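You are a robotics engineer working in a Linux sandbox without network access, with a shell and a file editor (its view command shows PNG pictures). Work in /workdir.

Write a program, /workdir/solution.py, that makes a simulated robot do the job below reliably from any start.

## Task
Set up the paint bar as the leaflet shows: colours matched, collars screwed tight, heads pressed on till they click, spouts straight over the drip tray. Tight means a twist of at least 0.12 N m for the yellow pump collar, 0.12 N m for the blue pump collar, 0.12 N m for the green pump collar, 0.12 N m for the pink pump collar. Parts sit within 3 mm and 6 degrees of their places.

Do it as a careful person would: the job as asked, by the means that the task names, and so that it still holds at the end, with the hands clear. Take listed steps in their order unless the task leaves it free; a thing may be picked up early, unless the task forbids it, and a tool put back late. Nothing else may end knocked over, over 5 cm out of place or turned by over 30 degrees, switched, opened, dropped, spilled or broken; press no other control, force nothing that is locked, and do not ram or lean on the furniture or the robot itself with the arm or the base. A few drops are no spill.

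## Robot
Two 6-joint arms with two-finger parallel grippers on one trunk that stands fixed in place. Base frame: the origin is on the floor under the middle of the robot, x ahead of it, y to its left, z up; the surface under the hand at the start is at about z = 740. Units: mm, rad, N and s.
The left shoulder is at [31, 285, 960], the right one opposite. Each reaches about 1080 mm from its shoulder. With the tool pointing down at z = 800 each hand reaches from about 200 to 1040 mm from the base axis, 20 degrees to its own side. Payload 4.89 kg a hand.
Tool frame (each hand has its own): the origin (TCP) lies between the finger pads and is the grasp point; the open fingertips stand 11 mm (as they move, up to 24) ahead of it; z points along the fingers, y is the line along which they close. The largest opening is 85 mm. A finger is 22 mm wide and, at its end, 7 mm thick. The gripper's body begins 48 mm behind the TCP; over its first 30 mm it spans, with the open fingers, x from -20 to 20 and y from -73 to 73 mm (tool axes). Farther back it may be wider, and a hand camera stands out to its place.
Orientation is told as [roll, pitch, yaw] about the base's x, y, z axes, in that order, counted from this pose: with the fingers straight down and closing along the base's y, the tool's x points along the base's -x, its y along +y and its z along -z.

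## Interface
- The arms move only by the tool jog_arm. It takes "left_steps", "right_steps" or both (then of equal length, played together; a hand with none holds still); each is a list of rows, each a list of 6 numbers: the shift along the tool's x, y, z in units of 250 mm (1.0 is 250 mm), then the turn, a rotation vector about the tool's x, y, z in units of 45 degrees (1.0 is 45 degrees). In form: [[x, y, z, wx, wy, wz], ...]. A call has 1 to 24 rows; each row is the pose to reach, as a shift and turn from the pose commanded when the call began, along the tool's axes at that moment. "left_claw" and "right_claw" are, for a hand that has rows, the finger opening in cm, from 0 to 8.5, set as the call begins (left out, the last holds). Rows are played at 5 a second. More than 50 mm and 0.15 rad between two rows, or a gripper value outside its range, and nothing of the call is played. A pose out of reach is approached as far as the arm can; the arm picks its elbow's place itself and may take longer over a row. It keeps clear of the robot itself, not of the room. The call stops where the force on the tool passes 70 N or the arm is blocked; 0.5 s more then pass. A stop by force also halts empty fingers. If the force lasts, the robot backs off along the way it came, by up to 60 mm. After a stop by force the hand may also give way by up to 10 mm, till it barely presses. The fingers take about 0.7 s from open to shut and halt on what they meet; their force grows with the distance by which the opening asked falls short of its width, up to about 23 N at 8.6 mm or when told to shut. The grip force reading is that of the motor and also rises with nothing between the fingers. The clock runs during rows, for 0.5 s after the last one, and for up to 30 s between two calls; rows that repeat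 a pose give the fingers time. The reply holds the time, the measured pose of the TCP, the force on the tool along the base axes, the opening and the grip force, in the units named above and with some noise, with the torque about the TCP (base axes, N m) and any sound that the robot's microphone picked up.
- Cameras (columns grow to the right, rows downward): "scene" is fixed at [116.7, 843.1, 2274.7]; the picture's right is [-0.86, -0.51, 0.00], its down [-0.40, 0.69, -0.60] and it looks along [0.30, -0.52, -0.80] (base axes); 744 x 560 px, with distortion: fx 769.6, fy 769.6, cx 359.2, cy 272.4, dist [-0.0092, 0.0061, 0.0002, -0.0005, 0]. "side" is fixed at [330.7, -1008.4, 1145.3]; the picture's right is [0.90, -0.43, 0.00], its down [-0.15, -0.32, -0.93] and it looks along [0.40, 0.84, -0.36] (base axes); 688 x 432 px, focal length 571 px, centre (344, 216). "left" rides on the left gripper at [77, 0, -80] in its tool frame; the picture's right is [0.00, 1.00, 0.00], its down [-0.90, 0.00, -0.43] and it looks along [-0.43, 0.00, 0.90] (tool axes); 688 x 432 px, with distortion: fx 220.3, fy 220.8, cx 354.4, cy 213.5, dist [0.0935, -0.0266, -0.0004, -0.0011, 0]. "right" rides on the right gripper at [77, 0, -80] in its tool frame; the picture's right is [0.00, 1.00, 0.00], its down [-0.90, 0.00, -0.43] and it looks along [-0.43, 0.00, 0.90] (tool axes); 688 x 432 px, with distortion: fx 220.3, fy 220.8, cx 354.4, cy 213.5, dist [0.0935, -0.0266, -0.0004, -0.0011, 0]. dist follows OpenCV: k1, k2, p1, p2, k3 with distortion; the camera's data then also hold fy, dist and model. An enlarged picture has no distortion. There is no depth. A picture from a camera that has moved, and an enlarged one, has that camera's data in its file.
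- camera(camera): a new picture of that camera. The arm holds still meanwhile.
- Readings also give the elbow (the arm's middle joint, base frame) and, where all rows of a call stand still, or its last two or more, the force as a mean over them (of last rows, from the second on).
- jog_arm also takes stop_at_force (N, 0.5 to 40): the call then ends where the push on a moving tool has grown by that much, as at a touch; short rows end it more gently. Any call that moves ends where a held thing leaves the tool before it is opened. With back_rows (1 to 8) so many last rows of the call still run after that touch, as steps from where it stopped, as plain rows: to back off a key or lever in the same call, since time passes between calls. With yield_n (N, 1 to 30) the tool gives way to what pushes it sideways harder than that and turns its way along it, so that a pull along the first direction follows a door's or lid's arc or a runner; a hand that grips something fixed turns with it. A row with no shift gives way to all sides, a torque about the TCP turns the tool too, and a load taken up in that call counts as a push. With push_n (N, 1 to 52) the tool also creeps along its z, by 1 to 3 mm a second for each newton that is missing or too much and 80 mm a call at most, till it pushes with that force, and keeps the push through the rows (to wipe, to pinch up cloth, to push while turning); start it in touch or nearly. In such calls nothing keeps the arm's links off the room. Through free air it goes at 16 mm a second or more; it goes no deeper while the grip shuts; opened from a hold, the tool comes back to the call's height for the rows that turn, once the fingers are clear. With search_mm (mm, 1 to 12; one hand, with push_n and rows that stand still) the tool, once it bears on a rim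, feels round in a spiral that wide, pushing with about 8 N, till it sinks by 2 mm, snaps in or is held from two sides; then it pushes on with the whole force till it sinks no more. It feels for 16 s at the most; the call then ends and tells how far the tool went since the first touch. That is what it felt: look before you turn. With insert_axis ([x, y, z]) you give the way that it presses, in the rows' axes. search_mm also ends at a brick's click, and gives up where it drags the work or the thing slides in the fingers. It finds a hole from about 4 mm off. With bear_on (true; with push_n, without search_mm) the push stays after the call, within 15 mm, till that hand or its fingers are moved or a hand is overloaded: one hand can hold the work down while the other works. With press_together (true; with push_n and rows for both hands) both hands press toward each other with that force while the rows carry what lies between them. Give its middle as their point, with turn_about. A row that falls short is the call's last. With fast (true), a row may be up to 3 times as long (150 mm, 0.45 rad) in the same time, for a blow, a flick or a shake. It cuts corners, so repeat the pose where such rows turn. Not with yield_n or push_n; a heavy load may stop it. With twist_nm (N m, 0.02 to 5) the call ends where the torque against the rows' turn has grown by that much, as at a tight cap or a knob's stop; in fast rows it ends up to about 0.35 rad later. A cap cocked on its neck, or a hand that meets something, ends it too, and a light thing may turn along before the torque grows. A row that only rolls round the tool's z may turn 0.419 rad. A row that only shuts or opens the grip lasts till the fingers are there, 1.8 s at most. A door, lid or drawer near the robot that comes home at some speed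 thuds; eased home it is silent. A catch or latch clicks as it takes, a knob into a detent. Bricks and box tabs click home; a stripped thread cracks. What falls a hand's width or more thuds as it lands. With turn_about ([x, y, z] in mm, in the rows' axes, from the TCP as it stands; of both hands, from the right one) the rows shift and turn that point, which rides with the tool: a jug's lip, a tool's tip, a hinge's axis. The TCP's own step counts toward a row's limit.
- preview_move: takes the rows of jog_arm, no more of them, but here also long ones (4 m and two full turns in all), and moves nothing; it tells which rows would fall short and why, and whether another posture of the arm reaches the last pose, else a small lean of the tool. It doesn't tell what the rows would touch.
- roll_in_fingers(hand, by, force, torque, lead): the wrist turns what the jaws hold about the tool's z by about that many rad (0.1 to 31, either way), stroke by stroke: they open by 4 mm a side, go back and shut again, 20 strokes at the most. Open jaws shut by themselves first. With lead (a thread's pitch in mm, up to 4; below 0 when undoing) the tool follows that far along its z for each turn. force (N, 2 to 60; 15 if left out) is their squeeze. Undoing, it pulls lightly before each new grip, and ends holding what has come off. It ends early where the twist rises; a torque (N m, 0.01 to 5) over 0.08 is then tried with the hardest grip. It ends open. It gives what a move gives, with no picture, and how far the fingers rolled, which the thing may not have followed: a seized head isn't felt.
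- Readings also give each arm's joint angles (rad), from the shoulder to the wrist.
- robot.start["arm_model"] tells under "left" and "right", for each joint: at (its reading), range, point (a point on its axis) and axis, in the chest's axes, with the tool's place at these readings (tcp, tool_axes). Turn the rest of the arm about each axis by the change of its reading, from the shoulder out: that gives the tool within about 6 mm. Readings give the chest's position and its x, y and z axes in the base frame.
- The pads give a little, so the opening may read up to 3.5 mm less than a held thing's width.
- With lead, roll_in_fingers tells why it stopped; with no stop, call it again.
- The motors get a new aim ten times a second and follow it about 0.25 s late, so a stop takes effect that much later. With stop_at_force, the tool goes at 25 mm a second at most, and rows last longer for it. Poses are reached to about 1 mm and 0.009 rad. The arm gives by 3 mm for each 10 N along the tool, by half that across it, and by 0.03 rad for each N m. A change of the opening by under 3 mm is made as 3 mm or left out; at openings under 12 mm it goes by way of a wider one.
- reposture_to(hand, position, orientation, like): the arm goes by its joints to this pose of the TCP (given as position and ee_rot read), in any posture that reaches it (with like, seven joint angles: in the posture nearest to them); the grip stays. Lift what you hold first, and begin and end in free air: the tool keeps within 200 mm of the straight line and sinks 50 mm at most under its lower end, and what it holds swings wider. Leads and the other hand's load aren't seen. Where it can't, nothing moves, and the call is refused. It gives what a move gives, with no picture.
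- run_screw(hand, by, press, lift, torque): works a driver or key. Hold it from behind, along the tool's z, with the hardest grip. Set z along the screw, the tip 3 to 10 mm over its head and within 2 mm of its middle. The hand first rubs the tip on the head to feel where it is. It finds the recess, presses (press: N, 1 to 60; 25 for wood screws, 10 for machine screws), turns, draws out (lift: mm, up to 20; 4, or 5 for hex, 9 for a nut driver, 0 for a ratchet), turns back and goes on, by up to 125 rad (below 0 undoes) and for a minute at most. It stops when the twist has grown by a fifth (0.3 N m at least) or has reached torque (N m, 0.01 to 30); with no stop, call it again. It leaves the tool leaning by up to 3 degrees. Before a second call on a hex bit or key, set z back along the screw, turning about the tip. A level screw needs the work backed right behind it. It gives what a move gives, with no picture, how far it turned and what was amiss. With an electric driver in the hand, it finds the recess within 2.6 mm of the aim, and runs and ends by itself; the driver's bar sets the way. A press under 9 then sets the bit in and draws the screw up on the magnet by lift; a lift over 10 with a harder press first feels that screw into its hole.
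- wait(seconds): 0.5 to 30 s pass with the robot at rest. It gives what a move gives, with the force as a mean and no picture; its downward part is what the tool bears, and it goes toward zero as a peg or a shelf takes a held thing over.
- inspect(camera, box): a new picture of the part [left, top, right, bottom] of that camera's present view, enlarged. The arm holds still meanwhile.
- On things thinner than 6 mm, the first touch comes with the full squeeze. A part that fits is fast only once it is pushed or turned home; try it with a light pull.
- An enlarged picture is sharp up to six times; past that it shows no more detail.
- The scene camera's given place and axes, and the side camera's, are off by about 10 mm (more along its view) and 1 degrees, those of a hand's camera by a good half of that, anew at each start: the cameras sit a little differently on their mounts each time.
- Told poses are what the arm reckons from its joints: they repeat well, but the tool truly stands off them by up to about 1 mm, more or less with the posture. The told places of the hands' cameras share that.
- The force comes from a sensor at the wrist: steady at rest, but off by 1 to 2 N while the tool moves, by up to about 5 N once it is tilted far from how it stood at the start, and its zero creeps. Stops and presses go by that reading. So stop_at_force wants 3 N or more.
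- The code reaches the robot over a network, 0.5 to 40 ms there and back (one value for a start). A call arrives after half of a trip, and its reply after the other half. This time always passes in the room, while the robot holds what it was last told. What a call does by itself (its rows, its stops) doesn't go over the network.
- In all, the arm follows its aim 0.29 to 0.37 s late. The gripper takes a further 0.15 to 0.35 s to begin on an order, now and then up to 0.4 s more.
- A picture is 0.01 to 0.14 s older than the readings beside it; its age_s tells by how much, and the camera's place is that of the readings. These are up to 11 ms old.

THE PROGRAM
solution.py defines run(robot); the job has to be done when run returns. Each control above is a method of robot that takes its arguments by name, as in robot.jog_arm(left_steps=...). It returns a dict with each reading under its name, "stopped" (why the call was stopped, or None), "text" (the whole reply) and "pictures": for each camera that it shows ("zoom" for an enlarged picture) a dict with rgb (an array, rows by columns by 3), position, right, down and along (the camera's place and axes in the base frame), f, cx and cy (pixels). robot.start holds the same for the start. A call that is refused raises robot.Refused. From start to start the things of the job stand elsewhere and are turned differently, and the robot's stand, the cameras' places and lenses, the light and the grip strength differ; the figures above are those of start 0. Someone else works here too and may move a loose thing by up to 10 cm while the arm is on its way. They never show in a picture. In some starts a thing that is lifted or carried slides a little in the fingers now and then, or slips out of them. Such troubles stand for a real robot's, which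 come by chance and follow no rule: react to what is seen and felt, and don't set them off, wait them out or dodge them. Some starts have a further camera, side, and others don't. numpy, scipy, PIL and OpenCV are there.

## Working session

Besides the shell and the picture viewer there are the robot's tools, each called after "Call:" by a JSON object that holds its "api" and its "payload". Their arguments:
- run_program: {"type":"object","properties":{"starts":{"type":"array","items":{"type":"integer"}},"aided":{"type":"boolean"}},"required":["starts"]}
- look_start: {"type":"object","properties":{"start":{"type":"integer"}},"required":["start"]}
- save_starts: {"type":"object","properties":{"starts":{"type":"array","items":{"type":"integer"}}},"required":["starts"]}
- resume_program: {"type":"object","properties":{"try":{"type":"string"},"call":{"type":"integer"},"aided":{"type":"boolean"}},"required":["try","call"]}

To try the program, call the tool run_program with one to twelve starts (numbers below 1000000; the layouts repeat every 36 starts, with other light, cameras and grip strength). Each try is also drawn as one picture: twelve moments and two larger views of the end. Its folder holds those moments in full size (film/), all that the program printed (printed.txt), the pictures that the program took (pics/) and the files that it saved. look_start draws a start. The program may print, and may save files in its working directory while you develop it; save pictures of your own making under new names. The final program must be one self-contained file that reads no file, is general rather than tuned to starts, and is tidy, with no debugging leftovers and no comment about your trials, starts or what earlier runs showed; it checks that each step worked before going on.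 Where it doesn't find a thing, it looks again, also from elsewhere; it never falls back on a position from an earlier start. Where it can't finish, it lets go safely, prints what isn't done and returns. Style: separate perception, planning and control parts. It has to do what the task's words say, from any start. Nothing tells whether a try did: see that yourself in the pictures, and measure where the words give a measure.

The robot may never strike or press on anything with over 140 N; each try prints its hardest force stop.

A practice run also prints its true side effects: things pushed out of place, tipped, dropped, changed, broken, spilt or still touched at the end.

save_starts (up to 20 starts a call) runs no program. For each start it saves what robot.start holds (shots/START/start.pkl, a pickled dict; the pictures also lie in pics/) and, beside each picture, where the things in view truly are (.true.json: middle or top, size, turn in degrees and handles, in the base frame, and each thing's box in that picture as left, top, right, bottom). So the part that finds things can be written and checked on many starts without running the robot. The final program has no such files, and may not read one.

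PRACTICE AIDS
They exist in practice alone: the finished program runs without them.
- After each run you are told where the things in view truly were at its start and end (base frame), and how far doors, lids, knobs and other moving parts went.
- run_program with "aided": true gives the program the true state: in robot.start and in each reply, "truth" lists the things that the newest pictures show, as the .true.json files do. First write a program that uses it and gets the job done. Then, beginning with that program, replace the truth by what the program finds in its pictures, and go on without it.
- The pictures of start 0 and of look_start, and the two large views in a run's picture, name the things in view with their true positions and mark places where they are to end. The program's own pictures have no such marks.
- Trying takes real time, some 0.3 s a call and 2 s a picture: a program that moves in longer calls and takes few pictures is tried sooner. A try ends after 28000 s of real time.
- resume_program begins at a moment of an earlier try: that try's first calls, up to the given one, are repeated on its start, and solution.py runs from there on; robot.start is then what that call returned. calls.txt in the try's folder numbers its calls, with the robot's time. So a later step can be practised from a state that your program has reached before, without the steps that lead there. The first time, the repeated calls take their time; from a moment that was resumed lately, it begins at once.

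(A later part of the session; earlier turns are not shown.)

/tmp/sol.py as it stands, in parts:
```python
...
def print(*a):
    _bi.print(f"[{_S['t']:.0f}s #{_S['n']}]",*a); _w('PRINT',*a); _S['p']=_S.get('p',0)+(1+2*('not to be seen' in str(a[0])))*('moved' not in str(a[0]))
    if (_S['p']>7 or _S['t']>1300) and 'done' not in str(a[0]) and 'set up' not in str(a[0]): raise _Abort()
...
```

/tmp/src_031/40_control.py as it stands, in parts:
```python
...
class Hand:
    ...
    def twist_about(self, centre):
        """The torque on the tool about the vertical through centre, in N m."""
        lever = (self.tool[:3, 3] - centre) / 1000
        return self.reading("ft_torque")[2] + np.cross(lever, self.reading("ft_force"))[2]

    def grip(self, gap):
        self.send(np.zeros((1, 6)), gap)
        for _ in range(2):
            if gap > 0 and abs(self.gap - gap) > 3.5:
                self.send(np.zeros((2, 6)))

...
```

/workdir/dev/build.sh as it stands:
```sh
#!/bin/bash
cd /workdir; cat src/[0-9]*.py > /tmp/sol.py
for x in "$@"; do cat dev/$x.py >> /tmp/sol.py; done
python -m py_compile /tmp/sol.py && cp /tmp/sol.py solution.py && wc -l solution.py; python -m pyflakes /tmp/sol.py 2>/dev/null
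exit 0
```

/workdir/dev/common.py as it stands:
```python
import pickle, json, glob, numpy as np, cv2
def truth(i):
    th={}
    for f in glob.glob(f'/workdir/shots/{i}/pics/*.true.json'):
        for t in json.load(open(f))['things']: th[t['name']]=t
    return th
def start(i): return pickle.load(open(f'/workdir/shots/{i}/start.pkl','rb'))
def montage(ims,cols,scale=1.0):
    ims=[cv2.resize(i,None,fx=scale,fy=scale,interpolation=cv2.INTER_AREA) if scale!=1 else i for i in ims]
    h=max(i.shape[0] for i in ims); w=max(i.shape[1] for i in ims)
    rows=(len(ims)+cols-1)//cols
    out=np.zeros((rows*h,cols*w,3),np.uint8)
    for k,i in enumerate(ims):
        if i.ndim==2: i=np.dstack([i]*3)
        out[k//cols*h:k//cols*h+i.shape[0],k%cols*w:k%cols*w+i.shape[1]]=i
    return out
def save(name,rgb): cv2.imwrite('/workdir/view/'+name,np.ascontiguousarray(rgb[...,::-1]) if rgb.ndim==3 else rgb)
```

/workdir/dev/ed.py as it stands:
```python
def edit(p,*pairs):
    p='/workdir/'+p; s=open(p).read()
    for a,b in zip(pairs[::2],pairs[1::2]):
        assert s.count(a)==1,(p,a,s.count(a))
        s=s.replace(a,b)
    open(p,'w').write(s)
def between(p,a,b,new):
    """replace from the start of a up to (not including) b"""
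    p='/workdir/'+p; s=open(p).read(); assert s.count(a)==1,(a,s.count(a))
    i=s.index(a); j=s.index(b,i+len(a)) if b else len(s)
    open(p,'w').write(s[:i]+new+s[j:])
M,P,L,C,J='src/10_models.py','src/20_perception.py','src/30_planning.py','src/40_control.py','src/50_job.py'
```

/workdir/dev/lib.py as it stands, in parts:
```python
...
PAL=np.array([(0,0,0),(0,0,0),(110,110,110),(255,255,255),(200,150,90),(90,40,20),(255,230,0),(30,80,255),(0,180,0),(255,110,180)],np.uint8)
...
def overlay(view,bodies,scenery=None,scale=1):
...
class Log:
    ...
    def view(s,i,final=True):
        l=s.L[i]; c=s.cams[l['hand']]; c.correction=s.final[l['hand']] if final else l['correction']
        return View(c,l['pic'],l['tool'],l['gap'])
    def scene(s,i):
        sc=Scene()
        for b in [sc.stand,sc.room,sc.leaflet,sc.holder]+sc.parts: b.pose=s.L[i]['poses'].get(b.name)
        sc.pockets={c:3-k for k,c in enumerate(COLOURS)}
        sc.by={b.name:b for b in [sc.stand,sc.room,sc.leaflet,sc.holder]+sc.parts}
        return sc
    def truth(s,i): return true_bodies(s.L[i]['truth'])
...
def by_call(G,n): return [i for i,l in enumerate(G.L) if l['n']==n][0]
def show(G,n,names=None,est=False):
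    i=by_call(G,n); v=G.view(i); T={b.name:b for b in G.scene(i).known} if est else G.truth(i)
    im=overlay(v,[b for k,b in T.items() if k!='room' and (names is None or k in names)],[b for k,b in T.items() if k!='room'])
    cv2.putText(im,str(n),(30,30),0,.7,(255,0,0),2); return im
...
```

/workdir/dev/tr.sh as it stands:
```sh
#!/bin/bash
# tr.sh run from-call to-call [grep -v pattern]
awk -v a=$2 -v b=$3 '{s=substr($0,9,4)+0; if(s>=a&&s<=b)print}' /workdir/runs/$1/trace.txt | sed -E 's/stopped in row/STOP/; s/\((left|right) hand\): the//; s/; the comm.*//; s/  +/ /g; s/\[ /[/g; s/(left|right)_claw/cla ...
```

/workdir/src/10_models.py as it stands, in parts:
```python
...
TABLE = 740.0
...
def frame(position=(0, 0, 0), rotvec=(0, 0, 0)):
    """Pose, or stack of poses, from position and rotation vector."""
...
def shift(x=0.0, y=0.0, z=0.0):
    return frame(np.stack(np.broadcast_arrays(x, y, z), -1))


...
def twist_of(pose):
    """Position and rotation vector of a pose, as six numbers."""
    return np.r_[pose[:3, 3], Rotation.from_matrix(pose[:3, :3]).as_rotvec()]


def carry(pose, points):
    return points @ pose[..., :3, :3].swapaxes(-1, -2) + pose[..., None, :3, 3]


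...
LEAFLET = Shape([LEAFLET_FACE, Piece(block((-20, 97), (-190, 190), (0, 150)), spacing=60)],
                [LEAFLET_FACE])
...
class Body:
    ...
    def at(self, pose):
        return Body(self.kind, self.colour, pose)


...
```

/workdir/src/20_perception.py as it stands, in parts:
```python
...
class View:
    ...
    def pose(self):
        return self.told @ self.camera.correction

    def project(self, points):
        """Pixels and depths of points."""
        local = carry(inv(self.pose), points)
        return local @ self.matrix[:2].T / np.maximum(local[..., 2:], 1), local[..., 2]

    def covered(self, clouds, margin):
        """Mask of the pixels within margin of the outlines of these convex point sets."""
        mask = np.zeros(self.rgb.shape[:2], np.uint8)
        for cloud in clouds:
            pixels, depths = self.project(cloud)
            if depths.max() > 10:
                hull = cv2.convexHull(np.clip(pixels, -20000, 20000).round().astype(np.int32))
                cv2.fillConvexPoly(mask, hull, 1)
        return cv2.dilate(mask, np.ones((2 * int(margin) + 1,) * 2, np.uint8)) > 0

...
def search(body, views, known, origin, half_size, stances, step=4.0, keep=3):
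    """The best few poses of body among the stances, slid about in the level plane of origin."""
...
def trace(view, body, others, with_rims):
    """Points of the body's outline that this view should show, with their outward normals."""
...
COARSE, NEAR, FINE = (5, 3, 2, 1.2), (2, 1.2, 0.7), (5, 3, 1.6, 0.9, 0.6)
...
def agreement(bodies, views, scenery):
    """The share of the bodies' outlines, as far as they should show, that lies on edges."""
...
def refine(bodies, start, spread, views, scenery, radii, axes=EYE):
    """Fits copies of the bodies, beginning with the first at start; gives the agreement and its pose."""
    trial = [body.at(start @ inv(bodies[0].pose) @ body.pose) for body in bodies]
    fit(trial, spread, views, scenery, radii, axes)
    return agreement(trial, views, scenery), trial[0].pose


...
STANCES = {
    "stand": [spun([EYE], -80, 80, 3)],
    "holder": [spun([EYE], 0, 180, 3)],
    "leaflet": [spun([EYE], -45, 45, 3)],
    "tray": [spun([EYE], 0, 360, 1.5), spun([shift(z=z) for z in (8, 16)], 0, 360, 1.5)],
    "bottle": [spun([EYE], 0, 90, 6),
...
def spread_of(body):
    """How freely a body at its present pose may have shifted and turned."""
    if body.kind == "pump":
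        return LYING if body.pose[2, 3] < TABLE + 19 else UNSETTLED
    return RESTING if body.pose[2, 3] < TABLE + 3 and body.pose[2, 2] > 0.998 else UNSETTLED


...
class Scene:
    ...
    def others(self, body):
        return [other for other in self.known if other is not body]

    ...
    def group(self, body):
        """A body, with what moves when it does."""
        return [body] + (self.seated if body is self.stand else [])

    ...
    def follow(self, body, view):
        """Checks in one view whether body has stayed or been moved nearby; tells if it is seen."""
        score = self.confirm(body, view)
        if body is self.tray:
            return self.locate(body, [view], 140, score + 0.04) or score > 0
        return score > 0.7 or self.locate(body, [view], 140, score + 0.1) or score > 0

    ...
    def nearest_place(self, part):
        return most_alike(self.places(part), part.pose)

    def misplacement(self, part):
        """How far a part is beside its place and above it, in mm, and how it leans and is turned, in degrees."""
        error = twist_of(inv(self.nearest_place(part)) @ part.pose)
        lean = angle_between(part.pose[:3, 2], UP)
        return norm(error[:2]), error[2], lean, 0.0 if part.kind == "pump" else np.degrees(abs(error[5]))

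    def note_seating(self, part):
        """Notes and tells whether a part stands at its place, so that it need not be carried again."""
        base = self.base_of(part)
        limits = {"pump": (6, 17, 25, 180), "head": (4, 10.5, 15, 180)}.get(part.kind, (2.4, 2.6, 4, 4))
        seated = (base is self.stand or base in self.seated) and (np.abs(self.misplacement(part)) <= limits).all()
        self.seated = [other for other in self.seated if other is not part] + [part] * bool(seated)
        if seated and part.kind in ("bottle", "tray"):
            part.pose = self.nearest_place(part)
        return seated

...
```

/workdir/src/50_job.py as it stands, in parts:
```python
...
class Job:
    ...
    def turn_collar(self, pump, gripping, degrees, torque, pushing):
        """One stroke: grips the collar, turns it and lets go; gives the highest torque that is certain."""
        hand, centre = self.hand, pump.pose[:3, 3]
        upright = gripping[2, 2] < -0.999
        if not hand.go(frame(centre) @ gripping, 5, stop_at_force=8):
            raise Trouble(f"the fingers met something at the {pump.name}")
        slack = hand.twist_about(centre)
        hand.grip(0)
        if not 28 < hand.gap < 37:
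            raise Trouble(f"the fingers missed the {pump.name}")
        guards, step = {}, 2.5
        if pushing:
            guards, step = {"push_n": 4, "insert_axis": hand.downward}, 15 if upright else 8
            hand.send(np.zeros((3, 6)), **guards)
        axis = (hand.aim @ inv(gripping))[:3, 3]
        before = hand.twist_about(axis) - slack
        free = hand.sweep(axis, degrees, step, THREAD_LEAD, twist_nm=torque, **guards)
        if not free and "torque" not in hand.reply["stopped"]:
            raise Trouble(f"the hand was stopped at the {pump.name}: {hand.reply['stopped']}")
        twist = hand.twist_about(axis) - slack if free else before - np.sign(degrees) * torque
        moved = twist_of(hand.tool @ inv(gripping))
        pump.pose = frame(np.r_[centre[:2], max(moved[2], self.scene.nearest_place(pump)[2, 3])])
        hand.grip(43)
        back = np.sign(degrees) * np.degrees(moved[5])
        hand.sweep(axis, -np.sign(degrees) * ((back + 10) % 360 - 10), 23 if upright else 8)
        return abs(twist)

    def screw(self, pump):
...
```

```bash
cd /workdir && dev/build.sh hook; W=200 dev/tr.sh 031_start1041 108 118 | grep -v "^.* > "; echo; W=200 dev/tr.sh 031_start1007 76 88; echo;  W=200 dev/tr.sh 031_start1039 112 140; echo; W=200 dev/tr.sh 031_start1077 424 432
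```

```text
2384 solution.py
 216.9 #110 view 30 zoom 1.0
 216.9 #110 confirm blue pump 0.00 q=0.27 [632.5 -61.5 758.5]/[46.7 80.9 -46.8] est-true [-12. -8.9 1.5] true [632.0, -31.0, 757.0] yaw 32.0 tilt 90
 216.9 #110 locate blue pump False q=0.25 [632.5 -61.5 758.5]/[46.7 80.9 -46.8] est-true [-12. -8.9 1.5] true [632.0, -31.0, 757.0] yaw 32.0 tilt 90
 216.9 #110 PRINT the blue pump is gone
 216.9 #110 look_for blue pump
 220.9 #112 view 31 zoom 1.0
 224.2 #114 view 32 zoom 1.0
 224.2 #114 locate blue pump True q=0.92 [645.1 -52.3 756.1]/[44.9 80.8 -45.5] est-true [-0.1 -0.1 -1.2] true [632.0, -31.0, 757.0] yaw 32.0 tilt 90
 224.2 #114 seating blue pump False [251.7 -87.9 89.3 0. ]
 224.2 #114 seat green pump <right w33/50 c6.0 place-lean 35 exit [0. 0. 49.] goal [891.4 -78.3 850.6]>
 224.2 #114 pick green pump <right w33/50 c6.0 place-lean 35 exit [0. 0. 49.] goal [891.4 -78.3 850.6]>
 233.0 #117 view 33 zoom 1.0
 233.0 #117 confirm green pump 0.84 q=0.84 [719.3 -488.4 756.2]/[107.2 30.6 -110.8] est-true [-1.5 -0.3 -0.6] true [742.0, -475.0, 756.0] yaw -59.0 tilt 88
 233.0 #117 confirm holder 0.73 q=0.73 [945.7 -375.6 739.9]/[-0. 0.1 0. ] est-true [-3.2 -0.5 -0.1] true [949.0, -375.0, 780.0] yaw -90.0 tilt 0

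 153.9 # 76 > l 12 [788.9, -29.0, 891.7] [0.2 -12.2 -0.3] F [0.3, -0.2, -1.6] Tz 0.0 gap 46.0 
 153.9 # 76 insert green bottle
 153.9 # 76 line_up green bottle
 153.9 # 77 view 24 zoom 1.6
 153.9 # 77 in_hand green bottle q=0.82 [-0.1 0.3 0.2]/[0.1 0.2 -0. ] d [0.2 0.2 0.2] est-true [0.9 0.3 0.5] true [790.0, -29.0, 866.0] yaw 180.0 tilt 0
 153.9 # 77 confirm stand 0.91 q=0.91 [757.8 10.8 740.2]/[0. 0.1 -0.2] est-true [-0.2 0.8 0.2] true [758.0, 10.0, 758.0] yaw -90.0 tilt 0
 154.8 # 78 > l 1 [788.0, -29.0, 891.1] [0.2 -12.1 -0.3] F [1.0, 0.0, -1.5] Tz 0.0 gap 46.0 
 157.0 # 79 > l 8 {saf: 6} [788.0, -28.9, 853.4] [0.2 -12.1 -0.3] F [0.4, -0.2, -1.0] Tz 0.01 gap 46.0 
 160.2 # 80 > l 12 {saf: 4.5} [788.0, -29.1, 822.8] [0.2 -12.1 -0.3] F [0.5, 0.1, 0.0] Tz -0.01 gap 46.0 STOP 12 force
 160.2 # 80 let_go
 161.6 # 81 > l 1 {claw: 5.8} [788.0, -29.1, 822.8] [0.2 -12.2 -0.3] F [0.6, 0.0, 0.0] Tz -0.02 gap 57.7 
 162.8 # 82 > l 3 [774.7, -29.4, 881.1] [0.2 -12.2 -0.3] F [0.4, 0.0, 0.1] Tz 0.0 gap 57.7 
 162.8 # 83 view 25 zoom 1.0
 162.8 # 83 confirm stand 0.90 q=0.90 [757.8 10.7 739.7]/[0. 0.1 -0.2] est-true [-0.2 0.7 -0.3] true [758.0, 10.0, 758.0] yaw -90.0 tilt 0
 162.8 # 83 confirm green bottle 0.87 q=0.87 [790.6 -29.1 744.9]/[-0.2 1.5 -0.5] est-true [1.9 0. -2.7] true [790.0, -29.0, 797.0] yaw 180.0 tilt 0
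 162.8 # 83 seating green bottle False [1.2 -2.8 1.5 0.3]
 162.8 # 83 PRINT the green bottle is not seen at its place
 162.8 # 83 look_for green bottle
 164.3 # 84 > l 4 {claw: 8.5} [756.9, -29.4, 984.7] [-0.1 -15.2 0.1] F [0.6, -0.4, 0.0] Tz -0.02 gap 85.0 
 164.3 # 85 view 26 zoom 1.0
 167.6 # 86 > l 13 {claw: 8.5} [784.6, 3.3, 984.1] [0.2 -14.9 -79.6] F [0.1, -0.7, -0.7] Tz -0.03 gap 85.0 
 167.6 # 87 view 27 zoom 1.0
 167.6 # 87 locate green bottle True q=0.81 [788.3 -29. 747.3]/[0.1 1.1 -0.3] est-true [-0.8 -0. -0.2] true [790.0, -29.0, 797.0] yaw 180.0 tilt 0
 167.6 # 87 seating green bottle True [0. 0. 0.1 0. ]
 167.6 # 87 seat green pump <right w33/50 c7.7 place-lean 35 exit [0. 0. 49.] goal [789.9 -28.5 849.7]>
 167.6 # 87 pick green pump <right w33/50 c7.7 place-lean 35 exit [0. 0. 49.] goal [789.9 -28.5 849.7]>
 167.6 # 87 park
 172.6 # 88 > l 17 {claw: 8.5} [469.5, 490.1, 1091.4] [0.2 -10. 0. ] F [0.2, -0.3, 0.2] Tz 0.0 gap 85.0 

 224.8 #112 > r 1 {claw: 4.3} [888.5, -7.2, 867.1] [0.2 -20. 64.7] F [-0.2, -1.5, -1.2] Tz -0.01 gap 42.8 
 226.3 #113 > r 4 [891.6, -7.8, 867.1] [-0.2 -19.8 95.2] F [-0.3, -1.5, -1.1] Tz -0.08 gap 42.8 
 226.3 #113 stroke -30 twist 0.06 z 848.9
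 227.2 #114 > r 1 {saf: 8} [892.3, -7.2, 867.4] [-0.1 -19.8 95.1] F [-0.3, -1.5, -0.7] Tz -0.07 gap 42.8 
 228.5 #115 > r 1 {claw: 0.0} [892.2, -7.1, 867.5] [-0.1 -19.8 95.1] F [-0.7, -1.4, -0.5] Tz -0.07 gap 32.5 
 229.8 #116 > r 3 {push_n: 4} [891.9, -7.2, 867.4] [-0.3 -19.9 95.1] F [-1.6, -1.9, 5.9] Tz -0.06 gap 32.8 
 234.9 #117 > r 16 {twist_nm: 0.1, push_n: 4} [886.0, 1.7, 866.1] [-0.2 -20. -25. ] F [-1.0, -1.2, 4.7] Tz 0.02 gap 32.8 
 236.7 #118 > r 1 {claw: 4.3} [886.0, 1.5, 866.1] [-0.2 -19.9 -25. ] F [-0.4, 0.6, -1.0] Tz 0.01 gap 42.8 
 240.6 #119 > r 16 [892.0, -5.8, 862.8] [0. -20.1 95.1] F [-0.2, -1.2, 0.0] Tz -0.06 gap 42.8 
 240.6 #119 stroke -120 twist 0.10 z 847.9
 241.5 #120 > r 1 {saf: 8} [891.4, -6.7, 865.4] [0. -20.1 95. ] F [-0.3, -1.1, 0.4] Tz -0.08 gap 42.8 
 243.4 #121 > r 1 {claw: 0.0} [891.5, -6.7, 865.7] [0. -20.1 95. ] F [0.2, -0.9, 0.4] Tz -0.07 gap 32.5 
 246.7 #122 > r 13 {twist_nm: 0.2} [888.7, -6.7, 865.4] [0.2 -20.1 65. ] F [1.3, -0.7, -0.8] Tz 0.06 gap 32.5 
 248.0 #123 > r 1 {claw: 4.3} [888.7, -6.7, 865.4] [0.2 -20.1 65. ] F [0.9, -1.0, -0.8] Tz 0.02 gap 43.7 
 249.6 #124 > r 4 [891.2, -7.0, 865.1] [-0.1 -19.9 95.1] F [0.8, -1.6, 0.5] Tz -0.03 gap 43.7 
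 249.6 #124 stroke -30 twist 0.15 z 847.2
 250.9 #125 > r 3 [893.5, -27.3, 921.8] [-0.2 -19.9 95.1] F [-0.4, -2.4, -0.9] Tz -0.08 gap 43.7 
 250.9 #126 view 30 zoom 1.0
 250.9 #126 confirm stand 0.85 q=0.85 [858.7 -39.9 739.9]/[-0. 0.2 -0.2] est-true [-0.3 0.1 -0.1] true [859.0, -40.0, 758.0] yaw -90.0 tilt 0
 250.9 #126 confirm blue pump 0.75 q=0.75 [891.1 -1.5 847.7]/[0.6 -0.1 -0. ] est-true [0.2 -0.2 -0.3] true [891.0, -1.0, 823.0] yaw 165.0 tilt 0
 250.9 #126 seating blue pump True [0.5 4.9 0.7 0. ]
 250.9 #126 PRINT the blue pump is stuck above its seat
 250.9 #126 screw blue pump
 252.3 #127 > r 2 {claw: 4.8} [892.9, -23.2, 908.3] [-0.1 -19.9 95. ] F [0.3, -1.1, -0.5] Tz -0.02 gap 48.4 
 252.3 #128 view 31 zoom 1.0
 252.3 #128 confirm stand 0.86 q=0.86 [859. -39.6 740. ]/[-0. 0.1 -0.2] est-true [0. 0.4 -0. ] true [859.0, -40.0, 758.0] yaw -90.0 tilt 0
 253.5 #129 > r 2 [891.8, -7.4, 888.0] [-0.2 -19.9 95.1] F [0.3, -1.8, -0.6] Tz -0.02 gap 48.7 
 255.2 #130 > r 5 {saf: 8} [891.9, -7.5, 866.2] [0.3 -20.3 94.9] F [0.1, -2.0, -0.5] Tz -0.05 gap 48.7 
 257.2 #131 > r 1 {claw: 0.0} [891.9, -7.5, 866.3] [0.3 -20.3 94.9] F [-0.4, -2.3, -0.3] Tz -0.05 gap 32.8 
 258.5 #132 > r 3 {push_n: 4} [891.8, -7.5, 866.2] [0.2 -20.3 94.9] F [-0.8, -2.5, 4.5] Tz -0.05 gap 32.8 
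 262.4 #133 > r 16 {twist_nm: 0.1, push_n: 4} [885.5, 1.5, 865.2] [0.2 -20.5 -25.2] F [-1.0, 2.0, 3.4] Tz 0.02 gap 32.8 
 264.1 #134 > r 1 {claw: 4.3} [885.5, 1.4, 865.2] [0.2 -20.4 -25.2] F [-0.3, 0.9, -1.0] Tz -0.01 gap 42.8 
 268.0 #135 > r 16 [891.7, -6.2, 862.5] [0.4 -20.1 94.9] F [-0.4, -1.0, -0.1] Tz -0.08 gap 42.8 
 268.0 #135 stroke -120 twist 0.06 z 847.1
 268.9 #136 > r 1 {saf: 8} [892.4, -7.0, 863.3] [0.4 -20.1 94.8] F [-0.3, -1.4, 0.3] Tz -0.07 gap 42.8 
 270.9 #137 > r 1 {claw: 0.0} [892.3, -7.3, 863.3] [0.3 -20. 94.9] F [-0.1, -2.1, -0.2] Tz -0.05 gap 32.5 
 272.2 #138 > r 3 {push_n: 4} [892.2, -7.4, 863.2] [0.2 -20. 94.9] F [-1.1, -2.2, 4.9] Tz -0.04 gap 32.5 
 276.1 #139 > r 16 {twist_nm: 0.1, push_n: 4} [885.2, 1.3, 862.2] [0.1 -20.3 -25. ] F [1.1, 0.3, 4.5] Tz 0.04 gap 32.8 
 277.8 #140 > r 1 {claw: 4.3} [885.3, 1.2, 862.1] [0.1 -20.2 -25. ] F [0.3, 0.0, -0.9] Tz 0.03 gap 43.7 

 856.8 #424 > l 17 {claw: 8.5} [812.5, 162.4, 939.8] [-0.1 0.1 -85.3] F [-0.1, 0.1, 0.3] Tz 0.06 gap 84.7 
 856.8 #425 view 56 zoom 2.0
 856.8 #425 confirm tray 0.94 q=0.94 [809.7 186.5 740.2]/[-0. -0. 94.4] est-true [0.7 -0.5 0.2] true [809.0, 187.0, 750.0] yaw 4.0 tilt 0
 856.8 #425 locate tray False q=0.94 [809.7 186.5 740.2]/[-0. -0. 94.4] est-true [0.7 -0.5 0.2] true [809.0, 187.0, 750.0] yaw 4.0 tilt 0
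 860.4 #426 > l 13 {claw: 2.45} [812.5, 166.7, 833.3] [0. 0.1 4.9] F [0.2, -0.4, -0.5] Tz 0.05 gap 24.9 
 860.4 #427 view 57 zoom 1.0
 861.4 #428 > l 1 [812.1, 165.8, 813.3] [0. 0.1 4.8] F [-0.4, -0.5, -0.1] Tz 0.05 gap 24.9 
 863.7 #429 > l 9 {saf: 6} [811.9, 165.4, 784.0] [0.2 -0.2 4.4] F [0.4, 0.1, 0.4] Tz 0.06 gap 24.9 STOP 9 force
 863.7 #429 PRINT the fingers met something at the tray
 863.7 #429 recover tray
 863.7 #429 withdraw
 864.7 #430 > l 1 {claw: 3.69} [811.8, 165.4, 783.9] [0.2 -0.2 4.4] F [0.4, 0.0, -0.5] Tz 0.07 gap 37.2 
 866.0 #431 > l 3 [811.8, 165.6, 843.9] [0.1 -0.2 4.4] F [0.0, -0.4, -0.8] Tz 0.01 gap 37.2 
 866.0 #431 look_for tray
 867.6 #432 > l 5 {claw: 8.5} [776.6, 186.3, 979.4] [-0.1 -15.1 0.1] F [-0.1, -0.1, -1.0] Tz 0.03 gap 85.1 
```

```bash
cd /workdir && python - <<'E'
import glob,re,numpy as np
rows=[]
for f in sorted(glob.glob('/workdir/runs/02[0-9]*/trace.txt')+glob.glob('/workdir/runs/03*/trace.txt')):
    L=open(f).read().split('\n')
    for i,l in enumerate(L):
        if "'twist_nm': 0.2" in l:
            tz=lambda s: float(re.search(r'Tz (\S+)',s).group(1))
            try:
                st=re.search(r'stroke -30 twist (\S+) z (\S+)',L[i+3]); 
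                if not st: continue
                rot=[float(x) for x in re.search(r'\] \[([^\]]*)\] F',l).group(1).split()]
                rot0=[float(x) for x in re.search(r'\] \[([^\]]*)\] F',L[i-1]).group(1).split()]
                nxt=[k for k in L[i+4:i+12] if 'seating' in k or 'twist_nm' in k or 'saf' in k or 'stop_at' in k][0]
                h=re.search(r'seating \w+ pump \w+ \[([^\]]*)\]',nxt)
                rows.append((f.split('/')[3],l[7:12],'STOP' if 'stopped' in l else 'free',float(st.group(1)),round(tz(l)-tz(L[i+1]),2),round((rot0[2]-rot[2])%360),round(abs(rot[1])+abs(rot[0])),h.group(1).split()[1] if h else 'more'))
            except Exception as e: pass
print(len(rows))
from collections import Counter
print(Counter((r[2],r[7]=='more',r[6]>5) for r in rows))
for r in rows:
    if r[2]=='free' and r[7]!='more' or r[2]=='STOP' and (r[7]=='more' or float(r[7])>1.5 or r[5]>27): print(r)
S=[r for r in rows if r[2]=='STOP' and r[7]!='more']
print(np.percentile([r[4] for r in S],[0,5,25,50,75,100]),np.percentile([r[5] for r in S],[0,5,50,95,100]),np.percentile([float(r[7]) for r in S],[0,5,50,95,100]))
E
```

```text
321
Counter({('STOP', False, False): 237, ('free', True, True): 54, ('STOP', False, True): 20, ('free', True, False): 4, ('STOP', True, False): 3, ('free', False, True): 2, ('free', False, False): 1})
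('021_start45', '#179 ', 'STOP', 0.19, 0.0, 6, 0, '2.3')
('023_start102', '#121 ', 'STOP', 0.15, 0.0, 9, 0, 'more')
('025_start113', '#129 ', 'STOP', 0.19, -0.02, 11, 0, '1.8')
('025_start114', '#315 ', 'STOP', 0.2, -0.01, 8, 0, '2.9')
('026_start131', '#244 ', 'STOP', 0.2, 0.0, 8, 0, '2.4')
('026_start134', '#187 ', 'STOP', 0.15, -0.01, 7, 0, 'more')
('026_start136', '#244 ', 'STOP', 0.19, -0.01, 7, 0, '1.6')
('027_start142', '#124 ', 'STOP', 0.14, -0.02, 6, 0, 'more')
('027_start148', '#182 ', 'STOP', 0.2, -0.01, 5, 0, '1.8')
('027_start150', '#418 ', 'free', 0.16, 0.15, 30, 0, '0.8')
('031_start1039', '#122 ', 'free', 0.15, 0.04, 30, 20, '4.9')
('031_start1077', '#304 ', 'free', 0.19, 0.17, 30, 10, '0.7')
[-0.17 -0.03 -0.02 -0.02 -0.01  0.01] [ 3.  4.  8. 15. 24.] [-1.8 -1.2  0.3  1.3  2.9]
```

```bash
cd /workdir && W=200 dev/tr.sh 031_start1077 432 440 | grep -v "^.* > "; cat > /tmp/a.py <<'E'
exec(open('/workdir/dev/lib.py').read())
G=Log('031_start1077')
ims=[show(G,k,est=True) for k in (427,433)]
G=Log('031_start1041')
ims+=[show(G,k,est=True) for k in (110,114)]
save('a1.png',montage(ims,2))
E
python /tmp/a.py; grep "blue pump" runs/031_start1041/trace.txt | head -4 | cut -c1-200
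```

```text
 867.6 #433 view 58 zoom 1.0
 871.0 #435 view 59 zoom 1.0
 871.0 #435 locate tray True q=0.88 [876.8 177.3 739.8]/[0. 0. 94.3] est-true [-0.2 -0.7 -0.2] true [877.0, 178.0, 750.0] yaw 5.0 tilt 0
 871.0 #435 seating tray False [223.9 -8.1 0. 85.6]
 871.0 #435 seat tray <left w2/24 c4.0 place-lean 0 exit [0. 0. 49.] goal [823.5 -40.1 748.3]>
 871.0 #435 pick tray <left w2/24 c4.0 place-lean 0 exit [0. 0. 49.] goal [823.5 -40.1 748.3]>
 873.0 #437 view 60 zoom 2.0
 873.0 #437 confirm tray 0.94 q=0.94 [877.6 177.6 739.9]/[0. 0. 94.5] est-true [0.6 -0.4 -0.1] true [877.0, 178.0, 750.0] yaw 5.0 tilt 0
 873.0 #437 locate tray False q=0.94 [877.6 177.6 739.9]/[0. 0. 94.5] est-true [0.6 -0.4 -0.1] true [877.0, 178.0, 750.0] yaw 5.0 tilt 0
 876.6 #439 view 61 zoom 1.0
  42.1 # 25  locate blue pump True q=0.92 [1017.    28.5  756.3]/[ 42.4  81.6 -43.1] est-true [ 0.6 -0.1 -0.1] true [1002.0, 49.0, 756.0] yaw 34.0 tilt 88
  42.1 # 25  relay blue pump <left w6/20 c6.3 place-lean 30 exit [ 0.  0. 49.] goal [632.5 -61.7 756.5]>
  42.1 # 25   pick blue pump <left w6/20 c6.3 place-lean 30 exit [ 0.  0. 49.] goal [632.5 -61.7 756.5]>
  69.2 # 27    confirm blue pump 0.84 q=0.84 [1017.3   28.1  756.4]/[ 42.6  81.3 -43.4] est-true [ 1.1 -0.3 -0.1] true [1002.0, 49.0, 756.0] yaw 34.0 tilt 88
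```

View /workdir/view/a1.png

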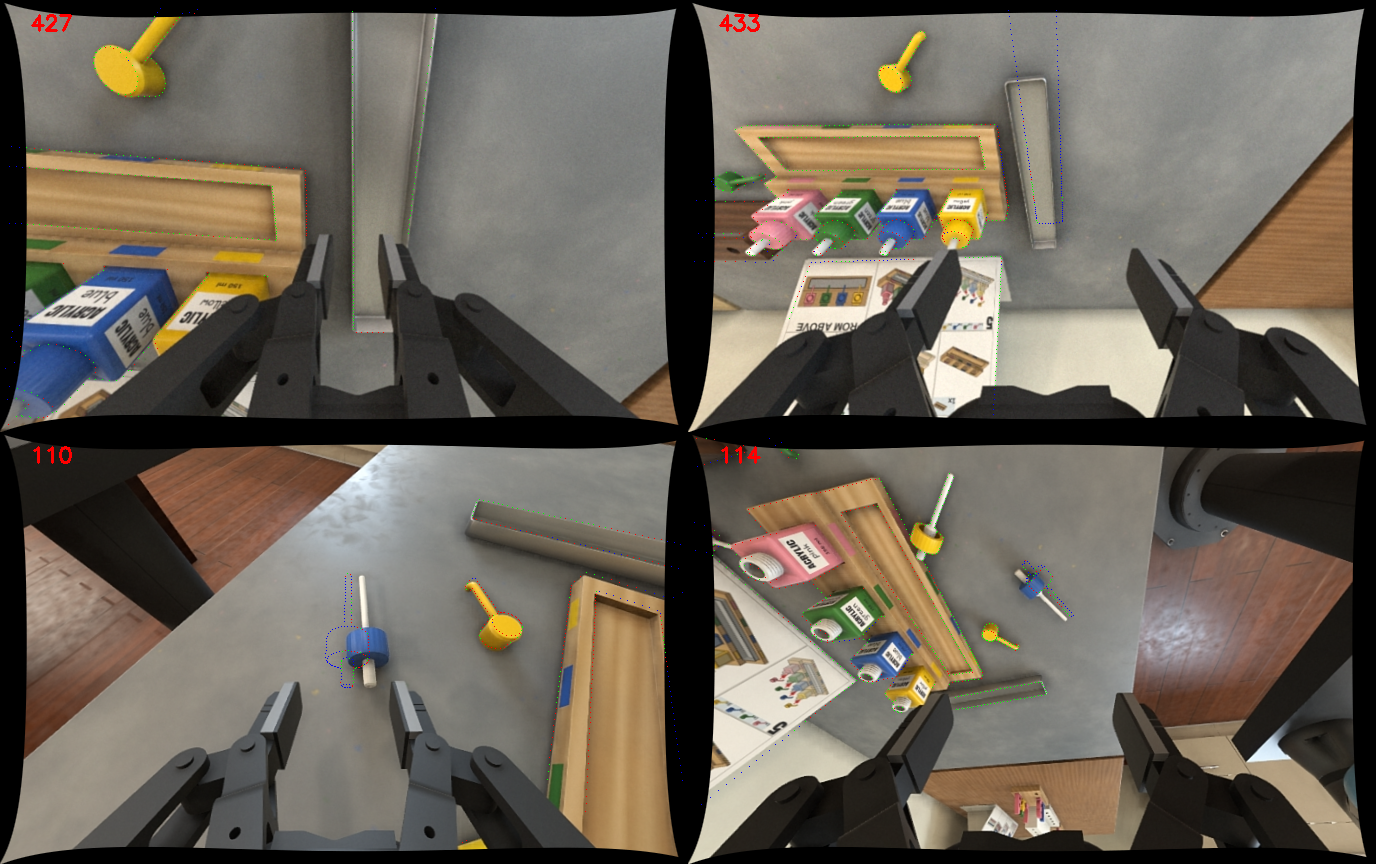

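```bash
cd /workdir && cat > /tmp/a.py <<'E'
exec(open('/workdir/dev/lib.py').read())
G=Log('031_start1041'); i=by_call(G,110); v=G.view(i); sc=G.scene(i); b=sc.by['blue pump']; known=sc.others(b)
T=G.truth(i)['blue pump']
print('true',T.pose[:3,3],T.pose[:3,2],agreement([T],[v],known))
ims=[PAL[v.looks]]
for st in STANCES['pump']:
    for p in search(b,[v],known,shift(*b.pose[:2,3],TABLE),(140,140),st):
        t=b.at(p); s,q=refine([t],p,spread_of(t),[v],known,COARSE); print(p[:3,3],p[:3,2],s,q[:3,3]); ims.append(overlay(v,[b.at(p)]))
save('a1.png',montage(ims[:4],2))
E
python /tmp/a.py
```

```text
true [645.25 -52.2  757.  ] [ 0.53 -0.85  0.  ] 0.4560810810810811
```

View /workdir/view/a1.png

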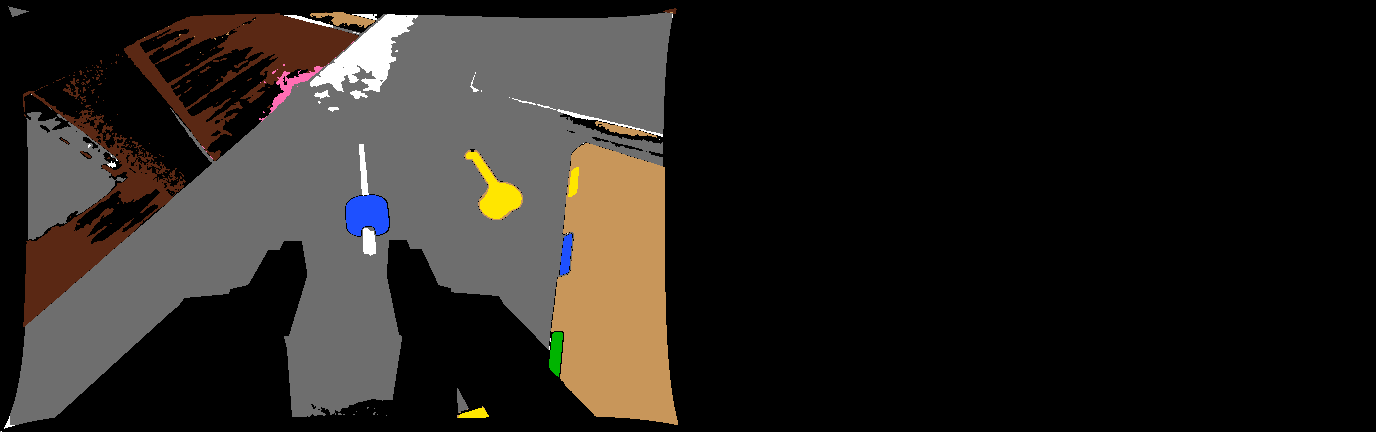

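```bash
cd /workdir && cat > /tmp/b.py <<'E'
exec(open('/workdir/dev/lib.py').read())
G=Log('031_start1041'); i=by_call(G,110); v=G.view(i); sc=G.scene(i); b=sc.by['blue pump']
print('leaflet covers',v.covered([carry(sc.leaflet.pose,p.corners) for p in LEAFLET.outlines],2).mean(), 'open',v.open.mean())
print(sc.follow(b,v),b.pose[:3,3])
E
python /tmp/b.py; cat > /tmp/e.py <<'E'
exec(open('dev/ed.py').read())
edit(P,'''            pixels, depths = self.project(cloud)
            if depths.max() > 10:
                hull = cv2.convexHull(np.clip(pixels, -20000, 20000).round().astype(np.int32))
                cv2.fillConvexPoly(mask, hull, 1)
''','''            depths = self.project(cloud)[1] - 10
            ahead = depths > 0
            if ahead.any():
                shares = depths[ahead, None] / (depths[ahead, None] - depths[~ahead])
                cuts = cloud[ahead, None] + shares[..., None] * (cloud[~ahead] - cloud[ahead, None])
                pixels = self.project(np.r_[cloud[ahead], cuts.reshape(-1, 3)])[0]
                hull = cv2.convexHull(np.clip(pixels, -20000, 20000).round().astype(np.int32))
                cv2.fillConvexPoly(mask, hull, 1)
''','''        """Mask of the pixels within margin of the outlines of these convex point sets."""''',
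'''        """Mask of the pixels within margin of these convex point sets, cut off just before the lens."""''',
'''        seated = (base is self.stand or base in self.seated) and (np.abs(self.misplacement(part)) <= limits).all()
''','''        aside, above, lean, turned = self.misplacement(part)
        errors = np.array([aside, max(above, -above / 2), lean, turned])
        seated = (base is self.stand or base in self.seated) and (errors <= limits).all()
''')
edit(J,'''        twist = hand.twist_about(axis) - slack if free else before - np.sign(degrees) * torque
        moved = twist_of(hand.tool @ inv(gripping))
        pump.pose = frame(np.r_[centre[:2], max(moved[2], self.scene.nearest_place(pump)[2, 3])])
        hand.grip(43)
''','''        loaded, moved = hand.twist_about(axis), twist_of(hand.tool @ inv(gripping))
        pump.pose = frame(np.r_[centre[:2], max(moved[2], self.scene.nearest_place(pump)[2, 3])])
        hand.grip(43)
        twists = (loaded - slack, loaded - hand.twist_about(axis)) if free else (before - np.sign(degrees) * torque,)
''','''        return abs(twist)
''','''        return np.abs(twists).min()
''')
E
python /tmp/e.py; python /tmp/b.py; dev/build.sh hook
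```

```text
leaflet covers 1.0 open 0.7161592915590008
False [632.52 -61.53 758.49]
leaflet covers 0.0 open 0.7161592915590008
True [645.81 -53.64 756.23]
2390 solution.py
```

Call:
{"api": "run_program", "payload": {"starts": [1003,1039,1037,1041], "aided": true}}

```text
start 1003: the program ran to its end; ended at 1034 s after 530 calls; force stops 0; side effects: none; picture: runs/032_start1003/film.png
truly, at the start (base frame, mm): drip tray middle [948.0, 247.0, 750.0], turned -9.0 degrees; square yellow bottle middle [674.0, 161.0, 789.0], turned -29.0 degrees; square blue bottle middle [790.0, 433.0, 789.0], turned 121.0 degrees; square green bottle middle [724.0, 279.0, 789.0], turned 30.0 degrees; square pink bottle middle [951.0, 373.0, 789.0], turned -103.0 degrees; yellow pump collar middle [724.0, -452.0, 756.0], turned 56.0 degrees; yellow pump head middle [732.0, -337.0, 750.0], turned 129.0 degrees; blue pump collar middle [913.0, -258.0, 803.0], turned 88.0 degrees; blue pump head middle [863.0, -540.0, 750.0], turned -179.0 degrees; green pump collar middle [737.0, -232.0, 756.0], turned 4.0 degrees; green pump head middle [704.0, -118.0, 750.0], turned -44.0 degrees; pink pump collar middle [930.0, -582.0, 756.0], turned 102.0 degrees; pink pump head middle [1023.0, -373.0, 750.0], turned 3.0 degrees; paint bar stand middle [859.0, -40.0, 758.0], turned -90.0 degrees; pump holder middle [949.0, -375.0, 780.0], turned -90.0 degrees
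truly, at the end (base frame, mm): drip tray middle [822.0, -39.0, 759.0], turned 90.0 degrees; square yellow bottle middle [890.0, 77.0, 797.0], turned 0.0 degrees; square blue bottle middle [891.0, -1.0, 797.0], turned 90.0 degrees; square green bottle middle [891.0, -79.0, 797.0], turned -1.0 degrees; square pink bottle middle [891.0, -157.0, 797.0], turned -91.0 degrees; yellow pump collar middle [890.0, 77.0, 818.0], turned -85.0 degrees; yellow pump head middle [867.0, 77.0, 872.0], turned -89.0 degrees; blue pump collar middle [891.0, -1.0, 817.0], turned -60.0 degrees; blue pump head middle [867.0, -1.0, 872.0], turned -90.0 degrees; green pump collar middle [891.0, -79.0, 818.0], turned -85.0 degrees; green pump head middle [867.0, -79.0, 872.0], turned -89.0 degrees; pink pump collar middle [891.0, -157.0, 818.0], turned -56.0 degrees; pink pump head middle [867.0, -157.0, 872.0], turned -90.0 degrees
[126s #60] the left hand was stopped on its way: stopped in row 10 (left hand): the held thing left the tool; the commanded pose is now the measured one
[734s #360] the tray did not come along
[837s #422] the blue head has turned too far in the fingers
[1034s #530] The paint bar is set up.
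wall 844 cpu 81 views 95

start 1039: the program ran to its end; ended at 927 s after 464 calls; force stops 0; side effects: none; picture: runs/032_start1039/film.png
truly, at the start (base frame, mm): drip tray middle [948.0, 247.0, 750.0], turned -9.0 degrees; square yellow bottle middle [674.0, 161.0, 789.0], turned -29.0 degrees; square blue bottle middle [790.0, 433.0, 789.0], turned 121.0 degrees; square green bottle middle [724.0, 279.0, 789.0], turned 30.0 degrees; square pink bottle middle [951.0, 373.0, 789.0], turned -103.0 degrees; yellow pump collar middle [724.0, -452.0, 756.0], turned 56.0 degrees; yellow pump head middle [732.0, -337.0, 750.0], turned 129.0 degrees; blue pump collar middle [913.0, -258.0, 803.0], turned 88.0 degrees; blue pump head middle [863.0, -540.0, 750.0], turned -179.0 degrees; green pump collar middle [737.0, -232.0, 756.0], turned 4.0 degrees; green pump head middle [704.0, -118.0, 750.0], turned -44.0 degrees; pink pump collar middle [930.0, -582.0, 756.0], turned 102.0 degrees; pink pump head middle [1023.0, -373.0, 750.0], turned 3.0 degrees; paint bar stand middle [859.0, -40.0, 758.0], turned -90.0 degrees
truly, at the end (base frame, mm): drip tray middle [821.0, -38.0, 759.0], turned -90.0 degrees; square yellow bottle middle [890.0, 78.0, 797.0], turned 0.0 degrees; square blue bottle middle [890.0, 0.0, 797.0], turned 90.0 degrees; square green bottle middle [889.0, -78.0, 797.0], turned -1.0 degrees; square pink bottle middle [890.0, -155.0, 797.0], turned -90.0 degrees; yellow pump collar middle [890.0, 78.0, 818.0], turned -70.0 degrees; yellow pump head middle [866.0, 78.0, 872.0], turned -90.0 degrees; blue pump collar middle [890.0, 0.0, 818.0], turned -69.0 degrees; blue pump head middle [866.0, 0.0, 872.0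], turned -90.0 degrees; green pump collar middle [889.0, -78.0, 818.0], turned -84.0 degrees; green pump head middle [866.0, -78.0, 872.0], turned -90.0 degrees; pink pump collar middle [890.0, -155.0, 818.0], turned 145.0 degrees; pink pump head middle [866.0, -156.0, 872.0], turned -89.0 degrees
[714s #342] something has moved at the green head
[927s #464] The paint bar is set up.
wall 752 cpu 69 views 83

start 1037: the program ran to its end; ended at 1100 s after 562 calls; force stops 0; side effects: none; picture: runs/032_start1037/film.png
truly, at the start (base frame, mm): drip tray middle [860.0, 226.0, 750.0], turned -4.0 degrees; square yellow bottle middle [683.0, 354.0, 789.0], turned -139.0 degrees; square blue bottle middle [661.0, 90.0, 789.0], turned 22.0 degrees; square green bottle middle [779.0, 329.0, 789.0], turned 121.0 degrees; square pink bottle middle [1106.0, 251.0, 789.0], turned -154.0 degrees; yellow pump collar middle [998.0, -270.0, 756.0], turned 172.0 degrees; yellow pump head middle [813.0, -210.0, 750.0], turned -11.0 degrees; blue pump collar middle [942.0, -47.0, 756.0], turned -75.0 degrees; blue pump head middle [826.0, -470.0, 750.0], turned -150.0 degrees; green pump collar middle [842.0, -437.0, 756.0], turned -168.0 degrees; green pump head middle [647.0, -168.0, 750.0], turned 80.0 degrees; pink pump collar middle [839.0, -555.0, 756.0], turned -35.0 degrees; pink pump head middle [818.0, -338.0, 750.0], turned 172.0 degrees; pump holder middle [922.0, -359.0, 780.0], turned -86.0 degrees
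truly, at the end (base frame, mm): drip tray middle [773.0, 9.0, 759.0], turned 90.0 degrees; square yellow bottle middle [841.0, 127.0, 797.0], turned 179.0 degrees; square blue bottle middle [841.0, 49.0, 797.0], turned -1.0 degrees; square green bottle middle [841.0, -29.0, 797.0], turned 180.0 degrees; square pink bottle middle [841.0, -107.0, 797.0], turned 180.0 degrees; yellow pump collar middle [841.0, 127.0, 818.0], turned 95.0 degrees; yellow pump head middle [818.0, 127.0, 872.0], turned -90.0 degrees; blue pump collar middle [841.0, 49.0, 818.0], turned 19.0 degrees; blue pump head middle [818.0, 49.0, 872.0], turned -90.0 degrees; green pump collar middle [841.0, -29.0, 818.0], turned 35.0 degrees; green pump head middle [818.0, -29.0, 872.0], turned -90.0 degrees; pink pump collar middle [841.0, -107.0, 818.0], turned -116.0 degrees; pink pump head middle [817.0, -107.0, 872.0], turned -90.0 degrees
[152s #74] the left hand was stopped on its way: stopped in row 9 (left hand): the held thing left the tool; the commanded pose is now the measured one
[623s #313] something has moved at the yellow pump
[895s #464] the right hand was stopped on its way: stopped in row 6 (right hand): the held thing left the tool; the commanded pose is now the measured one
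[922s #477] the yellow head lies the other way up
[955s #488] the right hand was stopped on its way: stopped in row 4 (right hand): the held thing left the tool; the commanded pose is now the measured one
[1100s #562] The paint bar is set up.
wall 915 cpu 116 views 112

start 1041: the program ran to its end; ended at 1005 s after 528 calls; force stops 0; side effects: none; picture: runs/032_start1041/film.png
truly, at the start (base frame, mm): drip tray middle [809.0, 187.0, 750.0], turned 4.0 degrees; square yellow bottle middle [866.0, 333.0, 789.0], turned 126.0 degrees; square blue bottle middle [1098.0, 211.0, 789.0], turned 10.0 degrees; square green bottle middle [696.0, 285.0, 789.0], turned -73.0 degrees; square pink bottle middle [798.0, 490.0, 789.0], turned 177.0 degrees; yellow pump collar middle [743.0, -155.0, 756.0], turned 133.0 degrees; yellow pump head middle [719.0, 39.0, 750.0], turned -139.0 degrees; blue pump collar middle [1002.0, 49.0, 756.0], turned 34.0 degrees; blue pump head middle [839.0, -547.0, 750.0], turned 96.0 degrees; green pump collar middle [742.0, -475.0, 756.0], turned -59.0 degrees; green pump head middle [866.0, -270.0, 750.0], turned -171.0 degrees; pink pump collar middle [1025.0, -181.0, 756.0], turned 57.0 degrees; pink pump head middle [862.0, -384.0, 750.0], turned -138.0 degrees; pump holder middle [949.0, -375.0, 780.0], turned -90.0 degrees; paint bar stand middle [859.0, -40.0, 758.0], turned -90.0 degrees
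truly, at the end (base frame, mm): drip tray middle [823.0, -39.0, 759.0], turned -90.0 degrees; square yellow bottle middle [891.0, 77.0, 797.0], turned 89.0 degrees; square blue bottle middle [892.0, -2.0, 797.0], turned 0.0 degrees; square green bottle middle [891.0, -79.0, 797.0], turned -89.0 degrees; square pink bottle middle [891.0, -157.0, 797.0], turned 179.0 degrees; yellow pump collar middle [891.0, 77.0, 818.0], turned -82.0 degrees; yellow pump head middle [867.0, 77.0, 872.0], turned -90.0 degrees; blue pump collar middle [892.0, -2.0, 818.0], turned -116.0 degrees; blue pump head middle [868.0, -2.0, 872.0], turned -90.0 degrees; green pump collar middle [891.0, -79.0, 818.0], turned -113.0 degrees; green pump head middle [868.0, -79.0, 872.0], turned -90.0 degrees; pink pump collar middle [891.0, -157.0, 818.0], turned -132.0 degrees; pink pump head middle [868.0, -157.0, 872.0], turned -90.0 degrees
[143s #72] the left hand was stopped on its way: stopped in row 12 (left hand): the held thing left the tool; the commanded pose is now the measured one
[880s #450] something has moved at the pink head
[1006s #528] The paint bar is set up.
wall 789 cpu 64 views 87
```

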